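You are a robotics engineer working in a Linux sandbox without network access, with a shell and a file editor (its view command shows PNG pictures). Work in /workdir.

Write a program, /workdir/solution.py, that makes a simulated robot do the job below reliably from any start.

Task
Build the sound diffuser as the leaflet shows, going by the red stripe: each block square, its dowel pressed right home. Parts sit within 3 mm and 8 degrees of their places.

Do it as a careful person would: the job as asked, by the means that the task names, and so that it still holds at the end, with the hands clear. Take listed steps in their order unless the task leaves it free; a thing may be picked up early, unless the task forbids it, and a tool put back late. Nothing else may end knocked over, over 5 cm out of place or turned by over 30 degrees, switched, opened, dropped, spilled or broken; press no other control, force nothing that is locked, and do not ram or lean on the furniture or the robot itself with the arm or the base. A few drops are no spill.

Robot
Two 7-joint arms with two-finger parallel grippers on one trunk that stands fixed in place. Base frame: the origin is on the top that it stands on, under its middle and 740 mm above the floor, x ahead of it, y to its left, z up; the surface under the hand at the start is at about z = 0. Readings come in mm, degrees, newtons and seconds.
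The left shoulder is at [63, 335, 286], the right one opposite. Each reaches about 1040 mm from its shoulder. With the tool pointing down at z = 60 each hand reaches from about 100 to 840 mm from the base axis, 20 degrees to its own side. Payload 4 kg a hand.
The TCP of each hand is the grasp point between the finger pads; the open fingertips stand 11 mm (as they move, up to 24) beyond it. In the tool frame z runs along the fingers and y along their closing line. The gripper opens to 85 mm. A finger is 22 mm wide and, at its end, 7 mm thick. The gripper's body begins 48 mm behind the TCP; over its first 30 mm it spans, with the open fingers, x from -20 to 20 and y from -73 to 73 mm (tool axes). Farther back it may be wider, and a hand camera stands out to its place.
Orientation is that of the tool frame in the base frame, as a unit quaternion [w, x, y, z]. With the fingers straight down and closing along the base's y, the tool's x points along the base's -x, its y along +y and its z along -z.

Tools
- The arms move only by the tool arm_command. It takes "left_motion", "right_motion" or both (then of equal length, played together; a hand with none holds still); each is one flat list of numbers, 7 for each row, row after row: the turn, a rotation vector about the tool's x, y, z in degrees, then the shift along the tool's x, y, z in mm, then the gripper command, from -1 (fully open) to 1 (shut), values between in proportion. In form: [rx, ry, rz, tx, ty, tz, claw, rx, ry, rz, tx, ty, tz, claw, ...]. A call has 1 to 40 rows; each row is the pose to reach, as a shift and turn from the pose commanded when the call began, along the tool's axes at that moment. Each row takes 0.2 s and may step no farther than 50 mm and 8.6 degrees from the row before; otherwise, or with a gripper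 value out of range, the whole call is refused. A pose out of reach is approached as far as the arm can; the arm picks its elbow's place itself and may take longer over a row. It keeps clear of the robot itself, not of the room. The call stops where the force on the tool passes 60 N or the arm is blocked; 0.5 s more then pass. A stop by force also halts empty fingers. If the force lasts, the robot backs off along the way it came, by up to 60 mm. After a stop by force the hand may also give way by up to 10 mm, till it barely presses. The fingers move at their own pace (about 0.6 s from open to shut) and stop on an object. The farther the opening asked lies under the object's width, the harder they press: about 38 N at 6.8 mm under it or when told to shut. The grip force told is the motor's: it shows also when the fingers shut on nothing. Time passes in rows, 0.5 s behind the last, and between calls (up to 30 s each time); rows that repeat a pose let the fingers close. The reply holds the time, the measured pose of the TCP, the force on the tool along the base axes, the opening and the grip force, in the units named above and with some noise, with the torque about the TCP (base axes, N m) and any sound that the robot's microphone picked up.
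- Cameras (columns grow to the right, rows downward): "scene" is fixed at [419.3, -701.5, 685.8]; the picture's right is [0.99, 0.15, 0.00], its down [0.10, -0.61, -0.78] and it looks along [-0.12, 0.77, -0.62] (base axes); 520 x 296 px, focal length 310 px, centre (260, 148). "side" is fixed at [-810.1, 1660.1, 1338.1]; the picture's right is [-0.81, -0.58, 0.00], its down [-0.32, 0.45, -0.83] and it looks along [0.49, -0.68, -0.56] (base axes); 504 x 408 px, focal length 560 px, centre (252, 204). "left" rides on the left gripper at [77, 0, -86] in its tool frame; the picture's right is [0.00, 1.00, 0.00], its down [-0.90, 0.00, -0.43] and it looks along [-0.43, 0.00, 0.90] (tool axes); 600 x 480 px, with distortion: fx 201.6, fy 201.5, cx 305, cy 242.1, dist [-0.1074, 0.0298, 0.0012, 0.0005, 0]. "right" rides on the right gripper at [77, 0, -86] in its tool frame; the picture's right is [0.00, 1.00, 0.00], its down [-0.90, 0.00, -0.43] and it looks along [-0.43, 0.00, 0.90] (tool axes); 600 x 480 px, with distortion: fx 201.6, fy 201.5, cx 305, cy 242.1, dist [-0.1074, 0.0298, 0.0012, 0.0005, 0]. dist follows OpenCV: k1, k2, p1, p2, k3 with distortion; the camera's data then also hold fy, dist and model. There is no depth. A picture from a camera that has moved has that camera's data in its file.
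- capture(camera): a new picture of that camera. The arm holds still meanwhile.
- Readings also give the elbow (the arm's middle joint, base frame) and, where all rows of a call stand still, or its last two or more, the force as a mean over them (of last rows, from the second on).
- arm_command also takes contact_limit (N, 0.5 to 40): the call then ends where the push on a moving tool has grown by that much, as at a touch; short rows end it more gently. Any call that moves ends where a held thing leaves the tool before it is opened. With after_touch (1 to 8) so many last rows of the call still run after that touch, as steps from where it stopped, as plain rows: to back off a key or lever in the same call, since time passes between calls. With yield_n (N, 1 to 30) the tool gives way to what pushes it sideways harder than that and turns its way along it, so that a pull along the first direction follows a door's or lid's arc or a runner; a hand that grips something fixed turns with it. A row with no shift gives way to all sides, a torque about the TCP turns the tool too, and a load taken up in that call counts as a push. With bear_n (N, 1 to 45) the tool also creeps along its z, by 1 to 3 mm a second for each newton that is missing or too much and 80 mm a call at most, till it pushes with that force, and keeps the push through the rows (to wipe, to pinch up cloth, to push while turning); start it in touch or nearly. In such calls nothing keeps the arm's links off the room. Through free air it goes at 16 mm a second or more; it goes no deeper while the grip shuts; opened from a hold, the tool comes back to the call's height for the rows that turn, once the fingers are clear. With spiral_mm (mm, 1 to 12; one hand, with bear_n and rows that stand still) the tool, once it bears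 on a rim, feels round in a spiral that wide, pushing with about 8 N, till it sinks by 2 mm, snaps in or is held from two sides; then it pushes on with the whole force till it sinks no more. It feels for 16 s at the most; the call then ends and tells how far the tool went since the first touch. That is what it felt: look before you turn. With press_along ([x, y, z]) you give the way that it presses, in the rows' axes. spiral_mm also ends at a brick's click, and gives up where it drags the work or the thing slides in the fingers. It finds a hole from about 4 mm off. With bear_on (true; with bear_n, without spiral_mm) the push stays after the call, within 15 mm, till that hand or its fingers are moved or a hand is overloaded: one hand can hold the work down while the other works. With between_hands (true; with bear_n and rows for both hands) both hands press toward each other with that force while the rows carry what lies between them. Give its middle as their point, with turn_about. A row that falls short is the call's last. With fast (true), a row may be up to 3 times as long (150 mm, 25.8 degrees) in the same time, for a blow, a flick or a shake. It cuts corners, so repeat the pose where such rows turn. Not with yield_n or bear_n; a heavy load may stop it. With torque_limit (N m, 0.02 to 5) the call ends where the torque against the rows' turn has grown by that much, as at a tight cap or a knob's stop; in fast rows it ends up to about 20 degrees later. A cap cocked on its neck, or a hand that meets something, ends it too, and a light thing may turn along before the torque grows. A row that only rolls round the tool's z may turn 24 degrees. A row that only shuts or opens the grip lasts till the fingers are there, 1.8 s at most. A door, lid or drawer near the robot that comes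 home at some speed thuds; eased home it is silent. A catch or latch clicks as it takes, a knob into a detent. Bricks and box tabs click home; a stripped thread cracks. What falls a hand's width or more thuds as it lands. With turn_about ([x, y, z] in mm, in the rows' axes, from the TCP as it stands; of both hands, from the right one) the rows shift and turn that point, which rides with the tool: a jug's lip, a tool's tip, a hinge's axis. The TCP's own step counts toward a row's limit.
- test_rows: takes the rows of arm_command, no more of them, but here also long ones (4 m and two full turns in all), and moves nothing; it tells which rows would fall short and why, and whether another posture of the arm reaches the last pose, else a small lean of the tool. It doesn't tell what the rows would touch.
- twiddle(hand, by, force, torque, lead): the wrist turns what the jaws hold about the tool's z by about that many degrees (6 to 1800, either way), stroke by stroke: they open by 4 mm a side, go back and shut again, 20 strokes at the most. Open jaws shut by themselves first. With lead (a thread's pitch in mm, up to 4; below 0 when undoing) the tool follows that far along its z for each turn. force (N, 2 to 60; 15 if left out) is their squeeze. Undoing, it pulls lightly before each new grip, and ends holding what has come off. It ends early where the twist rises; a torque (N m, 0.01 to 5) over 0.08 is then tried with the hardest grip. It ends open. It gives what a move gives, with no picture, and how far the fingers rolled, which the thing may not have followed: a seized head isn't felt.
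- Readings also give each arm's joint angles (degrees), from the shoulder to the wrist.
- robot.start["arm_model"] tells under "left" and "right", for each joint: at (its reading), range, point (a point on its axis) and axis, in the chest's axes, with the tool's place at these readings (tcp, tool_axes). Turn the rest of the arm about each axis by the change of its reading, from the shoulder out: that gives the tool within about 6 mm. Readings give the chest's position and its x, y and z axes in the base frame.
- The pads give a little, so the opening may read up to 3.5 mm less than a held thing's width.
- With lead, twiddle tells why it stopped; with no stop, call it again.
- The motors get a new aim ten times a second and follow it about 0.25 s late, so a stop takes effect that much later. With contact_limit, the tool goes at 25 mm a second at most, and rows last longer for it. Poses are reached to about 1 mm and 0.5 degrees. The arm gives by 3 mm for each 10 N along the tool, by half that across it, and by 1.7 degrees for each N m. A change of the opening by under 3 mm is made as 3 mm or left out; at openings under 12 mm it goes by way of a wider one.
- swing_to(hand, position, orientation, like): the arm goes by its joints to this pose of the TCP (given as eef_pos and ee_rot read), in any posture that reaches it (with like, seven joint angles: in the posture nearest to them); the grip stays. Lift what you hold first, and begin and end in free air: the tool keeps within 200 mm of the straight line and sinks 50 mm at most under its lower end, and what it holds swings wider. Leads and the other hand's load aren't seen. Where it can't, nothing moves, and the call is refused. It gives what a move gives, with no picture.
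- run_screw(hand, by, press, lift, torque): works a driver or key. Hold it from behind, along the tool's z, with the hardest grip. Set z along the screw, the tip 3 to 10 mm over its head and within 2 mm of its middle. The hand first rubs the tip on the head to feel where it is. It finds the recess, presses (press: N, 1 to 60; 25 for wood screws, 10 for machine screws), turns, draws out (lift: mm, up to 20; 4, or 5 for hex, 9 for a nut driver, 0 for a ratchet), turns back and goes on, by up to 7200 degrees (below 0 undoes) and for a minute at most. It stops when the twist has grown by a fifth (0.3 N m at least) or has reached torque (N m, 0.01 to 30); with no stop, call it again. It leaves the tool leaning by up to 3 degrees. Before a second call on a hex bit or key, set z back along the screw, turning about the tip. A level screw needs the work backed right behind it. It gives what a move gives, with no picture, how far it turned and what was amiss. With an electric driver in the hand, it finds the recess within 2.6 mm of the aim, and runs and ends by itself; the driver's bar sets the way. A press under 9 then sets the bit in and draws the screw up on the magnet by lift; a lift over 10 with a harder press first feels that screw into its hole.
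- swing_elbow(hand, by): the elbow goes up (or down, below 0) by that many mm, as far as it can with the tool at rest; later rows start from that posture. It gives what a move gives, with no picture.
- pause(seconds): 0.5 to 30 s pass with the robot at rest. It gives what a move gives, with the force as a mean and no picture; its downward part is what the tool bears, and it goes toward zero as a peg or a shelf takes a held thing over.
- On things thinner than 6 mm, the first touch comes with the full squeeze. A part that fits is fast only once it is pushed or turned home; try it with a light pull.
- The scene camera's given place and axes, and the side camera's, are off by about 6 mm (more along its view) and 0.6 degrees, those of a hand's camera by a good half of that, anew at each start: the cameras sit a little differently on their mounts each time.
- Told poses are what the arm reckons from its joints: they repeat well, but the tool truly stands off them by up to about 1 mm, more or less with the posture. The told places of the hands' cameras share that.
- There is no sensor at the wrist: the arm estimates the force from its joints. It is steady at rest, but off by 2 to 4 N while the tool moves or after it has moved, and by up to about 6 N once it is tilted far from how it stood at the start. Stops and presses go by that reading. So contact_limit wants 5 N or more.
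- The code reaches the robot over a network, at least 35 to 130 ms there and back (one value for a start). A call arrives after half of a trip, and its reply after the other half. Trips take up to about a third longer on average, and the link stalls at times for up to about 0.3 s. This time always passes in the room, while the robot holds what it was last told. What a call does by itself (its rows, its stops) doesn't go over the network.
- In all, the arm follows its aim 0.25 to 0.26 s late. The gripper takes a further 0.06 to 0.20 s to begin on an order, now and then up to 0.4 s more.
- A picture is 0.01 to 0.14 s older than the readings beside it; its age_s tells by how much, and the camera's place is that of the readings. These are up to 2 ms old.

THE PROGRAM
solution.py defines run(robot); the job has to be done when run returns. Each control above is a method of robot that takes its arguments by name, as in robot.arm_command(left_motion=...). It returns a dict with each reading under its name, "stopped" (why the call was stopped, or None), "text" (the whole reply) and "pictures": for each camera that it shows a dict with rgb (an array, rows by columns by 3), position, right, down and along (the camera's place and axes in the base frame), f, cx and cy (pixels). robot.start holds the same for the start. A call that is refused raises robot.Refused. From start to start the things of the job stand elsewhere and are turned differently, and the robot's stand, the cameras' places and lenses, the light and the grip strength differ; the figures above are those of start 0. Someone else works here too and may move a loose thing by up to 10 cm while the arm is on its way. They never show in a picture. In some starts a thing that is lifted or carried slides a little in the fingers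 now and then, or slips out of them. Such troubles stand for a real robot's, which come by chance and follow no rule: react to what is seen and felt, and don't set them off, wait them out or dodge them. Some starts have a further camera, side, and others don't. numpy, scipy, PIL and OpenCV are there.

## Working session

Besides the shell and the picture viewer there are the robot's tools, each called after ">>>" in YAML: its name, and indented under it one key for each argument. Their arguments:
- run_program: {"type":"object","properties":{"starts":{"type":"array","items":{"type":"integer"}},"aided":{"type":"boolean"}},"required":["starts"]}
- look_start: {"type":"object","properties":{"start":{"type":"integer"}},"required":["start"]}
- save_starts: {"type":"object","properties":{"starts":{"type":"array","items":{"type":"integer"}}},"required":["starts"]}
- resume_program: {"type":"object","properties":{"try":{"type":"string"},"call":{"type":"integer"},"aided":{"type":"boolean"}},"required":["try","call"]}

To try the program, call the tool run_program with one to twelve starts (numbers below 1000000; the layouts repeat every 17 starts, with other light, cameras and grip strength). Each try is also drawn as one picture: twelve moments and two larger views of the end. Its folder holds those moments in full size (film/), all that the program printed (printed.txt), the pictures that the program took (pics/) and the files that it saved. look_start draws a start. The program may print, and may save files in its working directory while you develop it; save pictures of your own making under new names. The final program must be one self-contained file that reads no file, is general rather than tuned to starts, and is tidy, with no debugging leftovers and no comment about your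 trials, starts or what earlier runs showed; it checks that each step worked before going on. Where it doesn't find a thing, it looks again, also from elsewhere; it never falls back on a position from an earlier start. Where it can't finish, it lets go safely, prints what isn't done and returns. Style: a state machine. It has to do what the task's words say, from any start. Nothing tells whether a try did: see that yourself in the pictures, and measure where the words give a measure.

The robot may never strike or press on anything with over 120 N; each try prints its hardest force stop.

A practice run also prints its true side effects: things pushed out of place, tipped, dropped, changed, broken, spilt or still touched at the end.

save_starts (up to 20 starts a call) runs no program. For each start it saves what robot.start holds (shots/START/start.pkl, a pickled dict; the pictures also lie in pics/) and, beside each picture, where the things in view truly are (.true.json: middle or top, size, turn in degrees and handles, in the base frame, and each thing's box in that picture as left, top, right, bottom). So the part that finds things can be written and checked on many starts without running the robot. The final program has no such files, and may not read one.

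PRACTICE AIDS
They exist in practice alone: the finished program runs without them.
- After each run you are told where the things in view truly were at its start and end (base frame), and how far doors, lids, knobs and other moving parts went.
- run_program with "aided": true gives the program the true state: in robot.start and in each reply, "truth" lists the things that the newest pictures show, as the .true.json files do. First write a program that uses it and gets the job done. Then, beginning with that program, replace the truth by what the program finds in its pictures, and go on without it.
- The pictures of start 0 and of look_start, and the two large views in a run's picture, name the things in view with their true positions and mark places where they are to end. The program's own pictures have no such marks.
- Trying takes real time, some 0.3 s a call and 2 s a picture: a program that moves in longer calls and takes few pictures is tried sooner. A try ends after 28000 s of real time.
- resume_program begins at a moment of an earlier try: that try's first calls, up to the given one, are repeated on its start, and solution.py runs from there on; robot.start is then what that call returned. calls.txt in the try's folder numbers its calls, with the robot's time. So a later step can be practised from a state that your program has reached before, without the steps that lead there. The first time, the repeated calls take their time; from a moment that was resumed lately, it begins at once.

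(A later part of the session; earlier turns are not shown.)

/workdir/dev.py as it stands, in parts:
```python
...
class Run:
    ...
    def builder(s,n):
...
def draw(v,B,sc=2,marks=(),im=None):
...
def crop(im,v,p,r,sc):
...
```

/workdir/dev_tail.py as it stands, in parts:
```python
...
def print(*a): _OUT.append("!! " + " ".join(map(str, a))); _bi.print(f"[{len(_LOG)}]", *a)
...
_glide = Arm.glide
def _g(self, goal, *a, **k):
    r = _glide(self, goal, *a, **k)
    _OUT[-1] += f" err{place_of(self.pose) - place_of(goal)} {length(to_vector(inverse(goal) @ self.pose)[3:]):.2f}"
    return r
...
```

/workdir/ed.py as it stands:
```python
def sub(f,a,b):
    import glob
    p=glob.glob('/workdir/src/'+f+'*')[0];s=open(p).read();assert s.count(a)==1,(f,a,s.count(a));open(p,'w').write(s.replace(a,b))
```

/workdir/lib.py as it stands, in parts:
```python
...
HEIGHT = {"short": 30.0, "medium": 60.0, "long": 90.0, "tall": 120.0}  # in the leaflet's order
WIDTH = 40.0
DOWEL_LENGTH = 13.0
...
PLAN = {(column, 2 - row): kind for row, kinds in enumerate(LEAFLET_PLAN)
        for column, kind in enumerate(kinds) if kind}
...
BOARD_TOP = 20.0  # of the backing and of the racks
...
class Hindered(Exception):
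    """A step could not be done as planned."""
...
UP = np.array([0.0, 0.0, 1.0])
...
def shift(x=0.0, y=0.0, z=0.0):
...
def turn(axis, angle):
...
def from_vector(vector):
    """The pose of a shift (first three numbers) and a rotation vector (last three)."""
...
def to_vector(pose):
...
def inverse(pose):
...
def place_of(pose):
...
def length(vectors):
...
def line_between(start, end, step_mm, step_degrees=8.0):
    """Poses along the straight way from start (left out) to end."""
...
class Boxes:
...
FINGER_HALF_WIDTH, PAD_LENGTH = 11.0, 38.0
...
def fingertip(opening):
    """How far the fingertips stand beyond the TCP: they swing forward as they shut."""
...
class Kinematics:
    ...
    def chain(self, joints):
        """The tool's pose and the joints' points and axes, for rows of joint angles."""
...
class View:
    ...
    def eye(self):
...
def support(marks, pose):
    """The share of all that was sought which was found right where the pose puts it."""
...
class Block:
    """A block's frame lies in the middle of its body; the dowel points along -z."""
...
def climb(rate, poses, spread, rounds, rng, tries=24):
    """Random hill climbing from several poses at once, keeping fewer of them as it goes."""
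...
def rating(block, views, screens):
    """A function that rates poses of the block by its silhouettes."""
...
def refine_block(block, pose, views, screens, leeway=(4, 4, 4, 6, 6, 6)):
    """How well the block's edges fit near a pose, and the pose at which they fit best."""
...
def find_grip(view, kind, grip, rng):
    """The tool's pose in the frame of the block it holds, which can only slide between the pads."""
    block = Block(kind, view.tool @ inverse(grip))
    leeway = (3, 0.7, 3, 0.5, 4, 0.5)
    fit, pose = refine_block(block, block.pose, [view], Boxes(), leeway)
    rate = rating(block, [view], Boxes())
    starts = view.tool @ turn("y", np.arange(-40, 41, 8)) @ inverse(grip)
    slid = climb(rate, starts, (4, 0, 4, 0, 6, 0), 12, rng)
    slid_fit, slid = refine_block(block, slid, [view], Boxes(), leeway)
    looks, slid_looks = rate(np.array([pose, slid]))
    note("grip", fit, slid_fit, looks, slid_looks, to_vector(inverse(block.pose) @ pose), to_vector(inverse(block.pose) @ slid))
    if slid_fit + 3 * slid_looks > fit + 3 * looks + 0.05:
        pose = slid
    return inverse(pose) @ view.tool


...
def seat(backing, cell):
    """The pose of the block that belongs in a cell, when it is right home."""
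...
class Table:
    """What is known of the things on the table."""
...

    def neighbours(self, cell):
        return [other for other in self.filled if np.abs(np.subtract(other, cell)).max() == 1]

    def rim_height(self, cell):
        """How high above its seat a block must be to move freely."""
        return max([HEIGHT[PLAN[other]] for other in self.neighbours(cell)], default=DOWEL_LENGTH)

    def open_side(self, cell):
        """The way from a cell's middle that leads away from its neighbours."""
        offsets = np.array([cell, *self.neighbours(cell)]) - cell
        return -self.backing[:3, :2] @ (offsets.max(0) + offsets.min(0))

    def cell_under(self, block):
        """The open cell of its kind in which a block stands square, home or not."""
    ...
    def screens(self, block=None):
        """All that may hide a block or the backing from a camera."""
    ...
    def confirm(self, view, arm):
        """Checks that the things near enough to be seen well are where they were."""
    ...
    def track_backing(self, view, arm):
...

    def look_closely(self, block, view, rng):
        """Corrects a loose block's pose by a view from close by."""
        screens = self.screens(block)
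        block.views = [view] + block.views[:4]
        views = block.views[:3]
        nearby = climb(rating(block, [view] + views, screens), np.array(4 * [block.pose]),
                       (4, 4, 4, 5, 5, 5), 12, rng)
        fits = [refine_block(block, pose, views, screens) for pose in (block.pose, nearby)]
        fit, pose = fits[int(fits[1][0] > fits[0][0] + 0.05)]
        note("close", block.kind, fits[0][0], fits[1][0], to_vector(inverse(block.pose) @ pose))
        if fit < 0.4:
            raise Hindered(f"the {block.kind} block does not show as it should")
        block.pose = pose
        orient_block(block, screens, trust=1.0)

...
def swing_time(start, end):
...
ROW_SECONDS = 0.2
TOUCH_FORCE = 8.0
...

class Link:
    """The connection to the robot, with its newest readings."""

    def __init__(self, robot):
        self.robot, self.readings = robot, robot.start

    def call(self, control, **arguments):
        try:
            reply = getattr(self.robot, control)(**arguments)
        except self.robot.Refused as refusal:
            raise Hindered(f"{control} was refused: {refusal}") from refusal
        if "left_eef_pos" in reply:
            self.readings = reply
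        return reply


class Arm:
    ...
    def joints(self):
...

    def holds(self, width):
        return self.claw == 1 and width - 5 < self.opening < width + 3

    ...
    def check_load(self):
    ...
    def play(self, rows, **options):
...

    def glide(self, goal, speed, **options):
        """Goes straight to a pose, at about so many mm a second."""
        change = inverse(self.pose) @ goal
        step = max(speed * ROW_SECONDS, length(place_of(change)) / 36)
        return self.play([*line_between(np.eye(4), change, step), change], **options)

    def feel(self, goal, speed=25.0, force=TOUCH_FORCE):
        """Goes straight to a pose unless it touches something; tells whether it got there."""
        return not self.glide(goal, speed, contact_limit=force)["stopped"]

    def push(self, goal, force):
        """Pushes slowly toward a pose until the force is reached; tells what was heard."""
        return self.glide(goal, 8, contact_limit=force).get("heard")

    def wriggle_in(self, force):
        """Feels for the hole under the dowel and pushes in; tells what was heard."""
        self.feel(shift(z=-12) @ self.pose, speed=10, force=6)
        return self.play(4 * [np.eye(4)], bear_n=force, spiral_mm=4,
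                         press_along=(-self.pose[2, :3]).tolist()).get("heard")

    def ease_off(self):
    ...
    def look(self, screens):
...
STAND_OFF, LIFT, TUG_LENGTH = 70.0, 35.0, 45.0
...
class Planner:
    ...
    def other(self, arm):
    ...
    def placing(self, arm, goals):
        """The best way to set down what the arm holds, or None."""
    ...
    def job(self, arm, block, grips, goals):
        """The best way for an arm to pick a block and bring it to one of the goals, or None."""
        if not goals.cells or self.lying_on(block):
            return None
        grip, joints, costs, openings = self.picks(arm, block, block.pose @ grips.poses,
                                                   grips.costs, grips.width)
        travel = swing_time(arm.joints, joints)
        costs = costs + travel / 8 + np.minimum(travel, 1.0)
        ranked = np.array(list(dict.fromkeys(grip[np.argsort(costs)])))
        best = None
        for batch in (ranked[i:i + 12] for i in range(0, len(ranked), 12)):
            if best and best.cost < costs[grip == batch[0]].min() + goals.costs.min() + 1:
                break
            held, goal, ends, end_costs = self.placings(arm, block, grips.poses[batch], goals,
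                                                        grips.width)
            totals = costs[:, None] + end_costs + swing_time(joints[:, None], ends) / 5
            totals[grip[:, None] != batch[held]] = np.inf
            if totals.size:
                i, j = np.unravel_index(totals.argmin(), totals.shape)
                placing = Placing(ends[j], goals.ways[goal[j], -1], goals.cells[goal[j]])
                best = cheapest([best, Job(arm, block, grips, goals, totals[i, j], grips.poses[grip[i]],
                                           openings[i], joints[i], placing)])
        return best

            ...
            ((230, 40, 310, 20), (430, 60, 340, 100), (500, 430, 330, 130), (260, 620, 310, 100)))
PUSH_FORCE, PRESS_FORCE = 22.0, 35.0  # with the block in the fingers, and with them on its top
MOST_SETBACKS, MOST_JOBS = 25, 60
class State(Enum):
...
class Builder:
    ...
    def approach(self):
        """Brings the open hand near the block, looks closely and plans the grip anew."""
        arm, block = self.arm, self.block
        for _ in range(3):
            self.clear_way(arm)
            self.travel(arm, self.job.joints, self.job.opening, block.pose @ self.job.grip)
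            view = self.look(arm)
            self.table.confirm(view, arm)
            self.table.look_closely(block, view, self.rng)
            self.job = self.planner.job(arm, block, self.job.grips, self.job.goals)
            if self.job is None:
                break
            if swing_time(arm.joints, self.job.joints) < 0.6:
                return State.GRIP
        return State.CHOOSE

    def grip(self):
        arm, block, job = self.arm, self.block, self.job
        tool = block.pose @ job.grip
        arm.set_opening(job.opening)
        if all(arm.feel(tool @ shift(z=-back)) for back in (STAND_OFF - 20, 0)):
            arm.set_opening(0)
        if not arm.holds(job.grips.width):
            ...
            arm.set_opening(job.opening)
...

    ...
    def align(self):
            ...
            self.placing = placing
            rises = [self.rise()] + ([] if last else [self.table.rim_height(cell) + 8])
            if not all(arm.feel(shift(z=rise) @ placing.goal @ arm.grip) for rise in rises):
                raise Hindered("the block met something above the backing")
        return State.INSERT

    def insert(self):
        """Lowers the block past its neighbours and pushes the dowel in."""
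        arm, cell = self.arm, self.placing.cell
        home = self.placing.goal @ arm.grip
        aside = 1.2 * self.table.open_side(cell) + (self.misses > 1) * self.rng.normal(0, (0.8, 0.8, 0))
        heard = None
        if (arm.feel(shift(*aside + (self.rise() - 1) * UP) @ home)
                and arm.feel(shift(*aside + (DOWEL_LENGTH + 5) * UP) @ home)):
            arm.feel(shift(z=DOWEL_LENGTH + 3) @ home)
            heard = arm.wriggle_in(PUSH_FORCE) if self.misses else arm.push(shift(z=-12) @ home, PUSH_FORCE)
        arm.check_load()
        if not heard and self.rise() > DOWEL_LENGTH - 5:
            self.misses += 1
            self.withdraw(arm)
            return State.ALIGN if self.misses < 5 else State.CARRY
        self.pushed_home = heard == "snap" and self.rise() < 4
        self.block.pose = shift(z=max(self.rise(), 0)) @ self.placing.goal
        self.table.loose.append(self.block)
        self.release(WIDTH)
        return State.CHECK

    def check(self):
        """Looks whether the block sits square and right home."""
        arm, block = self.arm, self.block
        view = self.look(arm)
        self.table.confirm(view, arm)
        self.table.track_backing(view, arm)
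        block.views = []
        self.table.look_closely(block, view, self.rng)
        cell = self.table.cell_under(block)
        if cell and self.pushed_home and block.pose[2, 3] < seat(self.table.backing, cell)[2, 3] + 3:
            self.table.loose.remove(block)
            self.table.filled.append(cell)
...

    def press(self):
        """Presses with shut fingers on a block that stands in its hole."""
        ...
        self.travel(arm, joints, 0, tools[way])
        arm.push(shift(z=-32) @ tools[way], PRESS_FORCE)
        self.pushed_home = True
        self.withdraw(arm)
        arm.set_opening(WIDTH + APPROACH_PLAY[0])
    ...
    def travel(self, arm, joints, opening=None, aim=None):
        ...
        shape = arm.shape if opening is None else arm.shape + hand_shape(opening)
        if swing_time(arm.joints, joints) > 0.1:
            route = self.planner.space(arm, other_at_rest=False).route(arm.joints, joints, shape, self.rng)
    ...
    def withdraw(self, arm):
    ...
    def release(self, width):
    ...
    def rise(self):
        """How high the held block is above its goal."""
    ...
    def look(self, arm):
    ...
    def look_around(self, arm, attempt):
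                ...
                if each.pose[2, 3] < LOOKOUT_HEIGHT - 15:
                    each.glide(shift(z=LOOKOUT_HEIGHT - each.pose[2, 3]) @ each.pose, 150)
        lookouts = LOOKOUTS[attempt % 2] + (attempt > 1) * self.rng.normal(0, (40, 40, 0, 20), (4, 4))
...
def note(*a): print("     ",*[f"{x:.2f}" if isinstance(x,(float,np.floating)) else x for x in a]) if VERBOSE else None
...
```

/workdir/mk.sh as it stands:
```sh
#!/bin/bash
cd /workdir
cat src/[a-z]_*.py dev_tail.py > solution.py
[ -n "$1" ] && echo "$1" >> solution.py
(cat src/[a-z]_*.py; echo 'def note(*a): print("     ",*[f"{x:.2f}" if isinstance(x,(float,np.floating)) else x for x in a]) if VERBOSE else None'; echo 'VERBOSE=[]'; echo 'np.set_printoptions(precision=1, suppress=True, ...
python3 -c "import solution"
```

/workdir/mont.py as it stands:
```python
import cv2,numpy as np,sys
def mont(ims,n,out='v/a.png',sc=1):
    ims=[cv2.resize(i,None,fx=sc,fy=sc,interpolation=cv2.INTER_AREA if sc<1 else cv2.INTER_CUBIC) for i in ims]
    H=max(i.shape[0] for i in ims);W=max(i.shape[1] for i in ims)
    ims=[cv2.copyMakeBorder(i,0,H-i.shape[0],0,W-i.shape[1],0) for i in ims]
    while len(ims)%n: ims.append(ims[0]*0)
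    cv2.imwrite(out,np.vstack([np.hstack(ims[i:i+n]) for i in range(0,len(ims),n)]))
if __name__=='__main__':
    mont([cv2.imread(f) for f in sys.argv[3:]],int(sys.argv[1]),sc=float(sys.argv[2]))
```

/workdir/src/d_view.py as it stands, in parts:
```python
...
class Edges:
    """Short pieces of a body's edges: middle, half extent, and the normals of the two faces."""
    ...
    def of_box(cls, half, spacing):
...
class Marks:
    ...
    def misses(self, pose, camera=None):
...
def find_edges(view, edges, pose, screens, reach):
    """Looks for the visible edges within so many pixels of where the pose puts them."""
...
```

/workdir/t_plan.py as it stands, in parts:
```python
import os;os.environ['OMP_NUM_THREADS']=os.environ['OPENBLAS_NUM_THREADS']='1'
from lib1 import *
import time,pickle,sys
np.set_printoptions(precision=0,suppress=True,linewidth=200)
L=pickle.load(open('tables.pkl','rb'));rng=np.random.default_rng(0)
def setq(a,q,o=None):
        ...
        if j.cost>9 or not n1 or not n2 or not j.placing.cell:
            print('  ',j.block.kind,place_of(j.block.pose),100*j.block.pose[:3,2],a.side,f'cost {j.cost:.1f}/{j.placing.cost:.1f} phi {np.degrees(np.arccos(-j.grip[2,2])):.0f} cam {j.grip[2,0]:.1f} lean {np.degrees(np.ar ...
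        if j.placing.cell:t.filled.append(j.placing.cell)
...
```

```bash
cd /workdir && ./mk.sh && cat > t_grip.py <<'E'
from dev import *
R=Run(sys.argv[1]);ims=[]
for n in map(int,sys.argv[2:]):
    b,v=R.builder(n);a=b.arm;grip=a.grip
    block=Block(a.held.kind,v.tool@inverse(grip));leeway=(3,.7,3,.5,4,.5)
    fit,pose=refine_block(block,block.pose,[v],Boxes(),leeway)
    alt=block.pose@from_vector([-.7,0,8,0,-28,0])
    f2,alt=refine_block(block,alt,[v],Boxes(),leeway)
    for p in(pose,alt):
        m=find_edges(v,Edges.of_box(block.half,7),p,Boxes(),1.5);print(len(m),m.sought,np.abs(m.misses(p)).mean().round(2),m.misses(p))
        ims.append(crop(draw(v,Block(block.kind,p).body,3,[m]),v,place_of(pose),70,3))
mont(ims,4)
E
python3 t_grip.py 007_start6 106 110
```

```text
23 23 0.12 [-0.1  0.1  0.1  0.4 -0.3 -0.1  0.  -0.  -0.   0.2  0.3 -0.1  0.   0.2  0.1  0.   0.3  0.1  0.   0.1  0.1 -0.   0.2]
12 12 0.08 [ 0.  -0.1 -0.1 -0.   0.2  0.1  0.  -0.1 -0.  -0.  -0.1  0.2]
22 23 0.15 [-0.2 -0.2 -0.1  0.1  0.   0.   0.1  0.1  0.2 -0.3  0.4  0.4 -0.2 -0.4 -0.1 -0.2 -0.1  0.1 -0.1 -0.2 -0.   0. ]
11 12 0.13 [-0.  -0.1 -0.1 -0.  -0.   0.2  0.7  0.  -0.1  0.   0.1]
```

View /workdir/v/a.png

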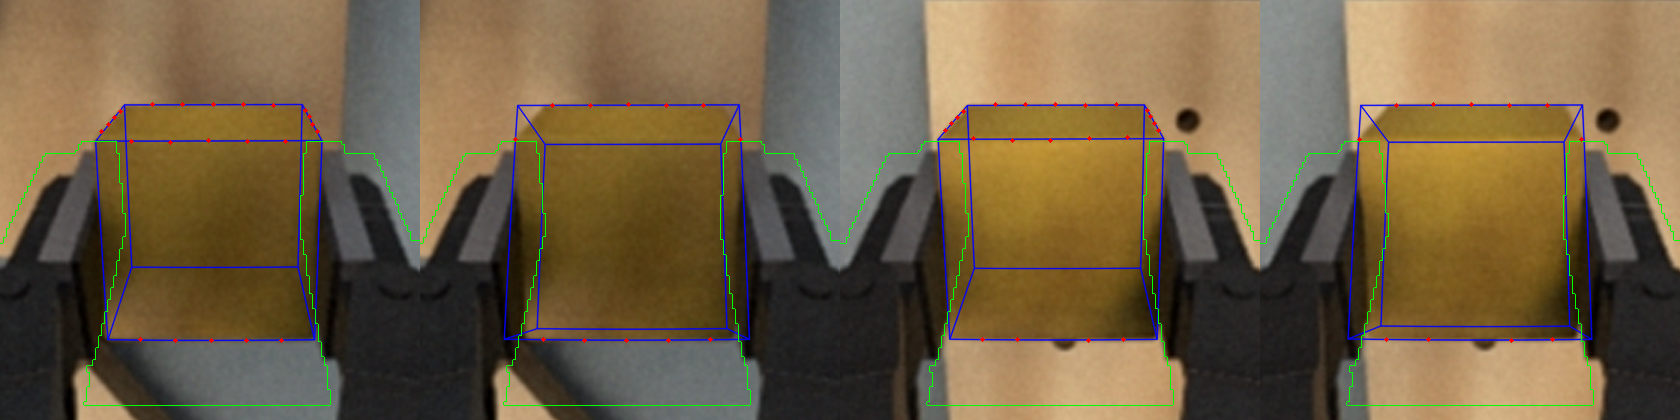

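```bash
cd /workdir && python3 - <<'E'
from ed import sub
sub('e_','''    leeway = (3, 0.7, 3, 0.5, 4, 0.5)
    fit, pose = refine_block(block, block.pose, [view], Boxes(), leeway)
    rate = rating(block, [view], Boxes())
    starts = view.tool @ turn("y", np.arange(-40, 41, 8)) @ inverse(grip)
    slid = climb(rate, starts, (4, 0, 4, 0, 6, 0), 12, rng)
    slid_fit, slid = refine_block(block, slid, [view], Boxes(), leeway)
    looks, slid_looks = rate(np.array([pose, slid]))
    note("grip", fit, slid_fit, looks, slid_looks, to_vector(inverse(block.pose) @ pose), to_vector(inverse(block.pose) @ slid))
    if slid_fit + 3 * slid_looks > fit + 3 * looks + 0.05:
        pose = slid
    return inverse(pose) @ view.tool
''','''    edges, rate = Edges.of_box(block.half, 7), rating(block, [view], Boxes())
    guesses = [block.pose]
    for angles in np.arange(-42, 43, 6).reshape(3, -1):
        starts = view.tool @ turn("y", angles) @ inverse(grip)
        guesses.append(climb(rate, starts, (4, 0, 4, 0, 4, 0), 12, rng))
    poses = np.array([refine_block(block, guess, [view], Boxes(), (3, 0.7, 3, 0.5, 4, 0.5))[1]
                      for guess in guesses])
    merits = 3 * rate(poses) + [0.06, 0, 0, 0]
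    for i, pose in enumerate(poses):
        marks = find_edges(view, edges, pose, Boxes(), 1.5)
        merits[i] += support([marks], pose) * (1 + 2 * marks.sought / len(edges.points))
    note("grip", (100 * merits).round(), to_vector(inverse(block.pose) @ poses[merits.argmax()]))
    return inverse(poses[merits.argmax()]) @ view.tool
''')
sub('h_','''    def glide(self, goal, speed, **options):
        """Goes straight to a pose, at about so many mm a second."""
        change = inverse(self.pose) @ goal
        step = max(speed * ROW_SECONDS, length(place_of(change)) / 36)
        return self.play([*line_between(np.eye(4), change, step), change], **options)

    def feel(self, goal, speed=25.0, force=TOUCH_FORCE):
        """Goes straight to a pose unless it touches something; tells whether it got there."""
        return not self.glide(goal, speed, contact_limit=force)["stopped"]

    def push(self, goal, force):
        """Pushes slowly toward a pose until the force is reached; tells what was heard."""
        return self.glide(goal, 8, contact_limit=force).get("heard")

    def wriggle_in(self, force):
        """Feels for the hole under the dowel and pushes in; tells what was heard."""
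        self.feel(shift(z=-12) @ self.pose, speed=10, force=6)
        return self.play(4 * [np.eye(4)], bear_n=force, spiral_mm=4,
                         press_along=(-self.pose[2, :3]).tolist()).get("heard")
''','''    def glide(self, *goals, speed, **options):
        """Goes straight from pose to pose, at about so many mm a second."""
        stops = inverse(self.pose) @ np.array([self.pose, *goals])
        step = max(speed * ROW_SECONDS, length(np.diff(place_of(stops), axis=0)).sum() / 24)
        rows = [row for leg in zip(stops, stops[1:]) for row in line_between(*leg, step)]
        return self.play([*rows, stops[-1]], **options)

    def feel(self, *goals, speed=25.0, force=TOUCH_FORCE):
        """Goes through the poses unless it touches something; tells whether it got there."""
        return not self.glide(*goals, speed=speed, contact_limit=force)["stopped"]

    def push_down(self, depth, force):
        """Pushes slowly until the force is reached; tells whether something snapped home."""
        return snapped(self.glide(shift(z=-depth) @ self.pose, speed=8, contact_limit=force))

    def wriggle_in(self, force):
        """Feels for the hole under the dowel and pushes in; tells whether it snapped home."""
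        self.feel(shift(z=-20) @ self.pose, speed=10, force=6)
        return snapped(self.link.readings) | snapped(self.play(
            4 * [np.eye(4)], bear_n=force, spiral_mm=4, press_along=(-self.pose[2, :3]).tolist()))
''')
sub('h_','''class Link:''','''def snapped(reply):
    return "snap" in str(reply.get("heard"))


class Link:''')
sub('h_','''    def holds(self, width):''','''    def is_at(self, joints, near=5.0):
        """Whether the arm has about this posture, with the tool within so many mm of its place."""
        off = to_vector(inverse(self.pose) @ self.kinematics.chain(joints[None])[0][0])
        return (length(off[:3]) < near and length(off[3:]) < near / 2
                and np.abs(self.joints - joints).max() < 25)

    def holds(self, width):''')
sub('f_','''    def neighbours(self, cell):
        return [other for other in self.filled if np.abs(np.subtract(other, cell)).max() == 1]

    def rim_height(self, cell):
        """How high above its seat a block must be to move freely."""
        return max([HEIGHT[PLAN[other]] for other in self.neighbours(cell)], default=DOWEL_LENGTH)

    def open_side(self, cell):
        """The way from a cell's middle that leads away from its neighbours."""
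        offsets = np.array([cell, *self.neighbours(cell)]) - cell
        return -self.backing[:3, :2] @ (offsets.max(0) + offsets.min(0))
''','''    def way_down(self, cell):
        """Shifts from a seat by which a block comes down, keeping off each neighbour's top edge."""
        stops = []
        for kind, height in reversed(HEIGHT.items()):
            offsets = np.array([cell] + [other for other in self.filled if PLAN[other] == kind]) - cell
            offsets = offsets[np.abs(offsets).max(1) <= 1]
            if len(offsets) > 1:
                aside = self.backing[:3, :2] @ -np.sign(offsets.T @ (3 - np.abs(offsets).sum(1)))
                stops += [aside + (height + 9) * UP, aside + (height - 6) * UP]
        return shift(*np.transpose(stops + [(DOWEL_LENGTH + 5) * UP]))
''')
sub('f_','''    def look_closely(self, block, view, rng):''','''    def shows_seated(self, block, cell, view):
        """Whether the view shows the block square on the backing at a cell."""
        home = seat(self.backing, cell)
        fit, pose = refine_block(block, home, [view], self.screens(block), (1, 1, 1, 0.3, 0.3, 4))
        off = to_vector(inverse(home) @ pose)
        note("seated", fit, off)
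        return fit > 0.5 and length(off[:3]) < 3 and length(off[3:]) < 8

    def look_closely(self, block, view, rng):''')
sub('i_','''        travel = swing_time(arm.joints, joints)
        costs = costs + travel / 8 + np.minimum(travel, 1.0)
''','''        travel, other = swing_time(arm.joints, joints), self.other(arm)
        costs = costs + (travel + swing_time(other.joints, other.rest)) / 8 + np.minimum(travel, 1.0)
''')
sub('j_','''            if swing_time(arm.joints, self.job.joints) < 0.6:
                return State.GRIP
''','''            if arm.is_at(self.job.joints, 25):
                return State.GRIP
''')
sub('j_','''        if all(arm.feel(tool @ shift(z=-back)) for back in (STAND_OFF - 20, 0)):''','''        if arm.feel(tool @ shift(z=10 - STAND_OFF), tool):''')
sub('j_','''            rises = [self.rise()] + ([] if last else [self.table.rim_height(cell) + 8])
            if not all(arm.feel(shift(z=rise) @ placing.goal @ arm.grip) for rise in rises):
                raise Hindered("the block met something above the backing")
''','''            stops = np.array([shift(z=self.rise()), shift(z=3) @ self.table.way_down(cell)[0]])
            if not last and not arm.feel(*stops @ placing.goal @ arm.grip):
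                raise Hindered("the block met something above the backing")
''')
s=open('src/j_builder.py').read()
a,b=s.index('    def insert(self)'),s.index('    def press(self)')
s=s[:a]+'''    def insert(self):
        """Lowers the block past its neighbours, feels for the hole and pushes the dowel in."""
        arm, cell = self.arm, self.placing.cell
        scatter = shift(*min(self.misses, 2) * self.rng.normal(0, (0.4, 0.4, 0)))
        lowered = arm.feel(*scatter @ self.table.way_down(cell) @ self.placing.goal @ arm.grip)
        self.pushed_home = lowered and arm.wriggle_in(PUSH_FORCE)
        arm.check_load()
        if not self.pushed_home and self.rise() > DOWEL_LENGTH - 5:
            self.misses += 1
            self.withdraw(arm)
            return State.ALIGN if self.misses < 5 else State.CARRY
        self.block.pose = shift(z=max(self.rise(), 0)) @ self.placing.goal
        self.table.loose.append(self.block)
        self.release(WIDTH)
        return State.CHECK

    def check(self):
        """Looks whether a block that was pushed home sits as it should, or else where it is."""
        arm, block, table = self.arm, self.block, self.table
        cell = table.cell_under(block)
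        view = self.look(arm)
        table.confirm(view, arm)
        table.track_backing(view, arm)
        if self.pushed_home and table.shows_seated(block, cell, view):
            table.loose.remove(block)
            table.filled.append(cell)
        else:
            block.views = []
            table.look_closely(block, view, self.rng)
        return State.CHOOSE

'''+s[b:]
open('src/j_builder.py','w').write(s)
sub('j_','''        arm.push(shift(z=-32) @ tools[way], PRESS_FORCE)
        self.pushed_home = True
''','''        arm.feel(shift(z=6) @ tools[way])
        snap = arm.push_down(36, PRESS_FORCE)
        proud = (arm.pose @ shift(z=fingertip(0)))[2, 3] - BOARD_TOP - HEIGHT[block.kind]
        note("proud", proud)
        self.pushed_home = snap or proud < 1.5 + FINGER_HALF_WIDTH * abs(arm.pose[2, 0])
''')
sub('j_','''        if swing_time(arm.joints, joints) > 0.1:''','''        if not arm.is_at(joints):''')
sub('j_','''@ each.pose, 150)''','''@ each.pose, speed=150)''')
sub('j_','22.0, 35.0','24.0, 35.0')
s=open('dev_tail.py').read()
s=s.replace('''def _g(self, goal, *a, **k):
    r = _glide(self, goal, *a, **k)''','''def _g(self, *a, **k):
    r = _glide(self, *a, **k); goal = a[-1]''')
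open('dev_tail.py','w').write(s)
E
./mk.sh; python3 - <<'E'
from lib import *
t=Table(np.eye(4));t.filled=[c for c in PLAN if PLAN[c]!='tall']
print(place_of(t.way_down((2,2))));print(place_of(t.way_down((1,0))));t.filled=[];print(place_of(t.way_down((1,1))))
E
sed -i 's/from lib1 import/from lib import/; s/tables.pkl/tables2.pkl/; s#/{j.placing.cost:.1f}##' t_plan.py; (python3 t_plan.py a > pa.txt & python3 t_plan.py b > pb.txt; wait; cat pa.txt pb.txt | cut -c1-170)
```

```text
[[ 1.  1. 99.]
 [ 1.  1. 84.]
 [ 0.  1. 69.]
 [ 0.  1. 54.]
 [-1.  1. 39.]
 [-1.  1. 24.]
 [ 0.  0. 18.]]
[[-1.  0. 99.]
 [-1.  0. 84.]
 [ 0. -1. 69.]
 [ 0. -1. 54.]
 [ 1. -1. 39.]
 [ 1. -1. 24.]
 [ 0.  0. 18.]]
[[ 0.  0. 18.]]
== runs/005_start1
   tall [ 505. -419.   19.] [100.   3.  -1.] right cost 9.0 phi 75 cam 1.0 lean 15 open 62.0 (1, 0) 3 1 2s 7s [-9. 51.  0. 67.  2. 77. 10.]
    r3 l4 r6 r2 r2 r1 r2 r5 r2 r9 39s
== runs/006_start3
   short [134. 193.  19.] [-91.  41.   2.] right cost 5.5 phi 90 cam -1.0 lean 1 open 62.0 [256. 268.  20.] 2 1 4s 3s [  81.   41.   -0.   87.   -1.   51. -104.]
   tall [498. 249.  19.] [88. 48.  0.] right cost 5.8 phi 105 cam 1.0 lean 15 open 62.0 [364. 144.  40.] 1 1 3s 2s [ 57.  56.  -0.  57.   9.  54. -32.]
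    l4 r7 r6 r9 r2 r5 r1 r2 r2 r2 r6 l7 42s
== runs/006_start5
   long [414.  82.  21.] [ -3. 100.  -2.] right cost 9.2 phi 90 cam 1.0 lean 23 open 50.0 [ 36. 132.  20.] 1 2 3s 3s [ 63.  35.  -0. 106.  37.  35.  -1.]
   long [ 36. 132.  20.] [87. 50.  0.] right cost 9.8 phi 45 cam -0.7 lean 45 open 62.0 (2, 0) 2 3 11s 7s [ 68.  68.   0.  49. -26. 100. 146.]
    l3 l3 l5 l2 r3 r3 r3 r9 r10 r2 l3 39s
== runs/006_start8
   long [ 437. -231.   20.] [ -9. 100.  -0.] left cost 13.7 phi 45 cam 0.7 lean 45 open 50.0 (3, 1) 2 2 5s 7s [  36.   43.    0.  113. -105.   33.  -33.]
    r3 l4 r9 r2 l4 l2 l2 l14 l2 r3 38s
== runs/006_start10
   medium [193.  -7.  38.] [ 10. -91.  40.] left cost 5.9 phi 75 cam 1.0 lean 9 open 62.0 [388. -52.  20.] 1 2 3s 2s [ 62.  18.  -0. 127. -12.  29.  34.]
   tall [ 472. -540.   18.] [ 40. -92.  -1.] right cost 11.3 phi 60 cam -0.9 lean 30 open 62.0 (1, 0) 1 4 3s 8s [-41.  64.   0.  47. -13.  97. 156.]
    r3 l4 l6 r6 r3 l8 l2 l2 l2 l2 r11 36s
== runs/006_start12
   medium [212.  96.  30.] [ -7. -89.  45.] right cost 10.1 phi 45 cam -0.7 lean 18 open 62.0 (2, 1) 1 2 4s 4s [ 64.  20.  -0. 125. -21.  20.  40.]
   tall [507. 251.  19.] [ 99. -11.  -0.] left cost 11.2 phi 60 cam 0.9 lean 30 open 62.0 (1, 0) 1 3 8s 7s [  9.  70.   0.  33.  -1. 108.  -2.]
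   tall [ 506. -315.   20.] [98. 19. -2.] right cost 9.1 phi 90 cam -1.0 lean 1 open 62.0 [ 364. -248.   40.] 1 2 3s 3s [-40.  51. -69. 109.  55.  63. 138.]
    l3 r5 r8 r2 r10 r2 r2 r6 l11 r9 r7 33s
== runs/006_start14
   short [164. 325.  24.] [-49.  48.  73.] right cost 13.1 phi 45 cam -0.7 lean 2 open 62.0 (3, 2) 2 2 14s 5s [  79.   57.   -0.   49.   -2.   73. -123.]
   tall [364. 417.  27.] [-29.  95.  12.] left cost 9.3 phi 45 cam -0.7 lean 38 open 62.0 (2, 2) 1 2 2s 7s [-60.  38.   0. 111. -31.  63. 156.]
    l3 l3 r13 r2 r3 r2 r1 r2 r7 l9 36s
== runs/005_start2
    r3 r5 r9 r2 l3 l2 r7 l8 r3 l8 30s
== runs/006_start4
   short [ 155. -385.   26.] [-51.  -3.  86.] right cost 9.2 phi 45 cam -0.7 lean 36 open 62.0 (1, 1) 1 2 6s 4s [-72.  31.   0. 132. -13.  53.  39.]
   tall [ 498. -387.   18.] [100.   4.  -1.] right cost 9.2 phi 60 cam 0.9 lean 30 open 62.0 (2, 2) 1 3 7s 7s [ -3.  67.   0.  40.   4. 103.   5.]
    l3 l5 r9 r2 r3 r2 r2 l8 l7 r9 36s
== runs/006_start7
   long [355.  -8.  31.] [ 12. -99.   6.] right cost 9.3 phi 105 cam -1.0 lean 42 open 50.0 [364. 100.  40.] 2 2 3s 3s [ 83.  40.   0. 113.  53.  54. -33.]
   tall [528. 203.  21.] [80. 60. -0.] right cost 5.9 phi 105 cam 1.0 lean 15 open 62.0 [364. 100.  40.] 1 1 3s 2s [ 51.  52.  -0.  65.   6.  49. -18.]
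    r3 l4 r9 r3 l3 l2 r8 r9 l8 r4 r6 l7 37s
== runs/006_start9
   short [ 132. -378.   20.] [-94.  33.   1.] right cost 19.2 phi 135 cam 0.7 lean 46 open 62.0 [  56. -160.   20.] 1 None 2s 9s [-47.  46. -35. 122.  19.  68. 155.]
   tall [ 519. -370.   21.] [100.   0.  -0.] right cost 11.2 phi 60 cam 0.9 lean 31 open 62.0 [416. -96.  20.] 3 3 4s 3s [ -6.  70.   0.  32.  -2. 108.   8.]
    l3 r19 l8 r3 r6 r2 r2 r2 r2 r11 r8 35s
== runs/006_start11
   short [200. 261.  20.] [48. 88.  0.] left cost 9.6 phi 45 cam -0.7 lean 45 open 62.0 (3, 2) 1 2 2s 7s [-58.  46. -34. 128.  -2.  49. 144.]
   medium [218. -35.  19.] [-42. -91.   0.] left cost 14.1 phi 60 cam 0.9 lean 30 open 62.0 (2, 1) 1 3 2s 6s [84. 48.  0. 81. 17. 77. 22.]
   tall [ 513. -419.   20.] [97. 22. -1.] right cost 10.5 phi 90 cam 1.0 lean 0 open 50.0 [284. 252.  20.] 1 3 6s 5s [-11.  34.  -0. 100.   0.  46.  24.]
   long [ 468. -369.   19.] [93. 36. -0.] right cost 5.2 phi 90 cam -1.0 lean 0 open 62.0 [ 364. -416.   40.] 2 1 4s 3s [  -5.   30.   -0.  111.    1.   40. -154.]
    l3 r6 l10 l3 l14 l2 l2 r10 r5 r7 l8 l8 44s
== runs/006_start13
   short [ 221. -102.   20.] [24. 97.  2.] right cost 11.1 phi 45 cam -0.7 lean 44 open 50.0 (3, 2) 2 2 15s 9s [  85.   57.   35.   86.  -13.   87. -150.]
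   long [475. 208.  20.] [100.  -8.  -0.] left cost 5.4 phi 90 cam -1.0 lean 10 open 18.0 [475. 253.  20.] 1 1 7s 0s [ 28.  28.   0. 113.  14.  44. 147.]
   long [475. 253.  20.] [100.  -8.  -0.] right cost 7.6 phi 105 cam -1.0 lean 16 open 62.0 [200. 308.  40.] 3 2 5s 2s [ 65.  65.  -0.  36.  16.  79. 108.]
   tall [483. 351.  19.] [100.   2.  -0.] left cost 10.3 phi 60 cam 0.9 lean 30 open 62.0 (1, 0) 2 4 8s 10s [ -2.  64.   0.  47.   1. 100.   1.]
    l4 l6 r11 r2 l3 l2 l2 l5 r8 l7 l2 l10 39s
== runs/006_start15
   tall [ 344. -565.   19.] [  -3. -100.   -1.] right cost 5.9 phi 90 cam -1.0 lean 1 open 62.0 [ 432. -508.   20.] 1 1 2s 4s [-40.  26.  -0. 118.  -1.  36. 130.]
    r3 l5 r7 r2 r2 r2 r2 l3 l7 r6 r8 37s
```

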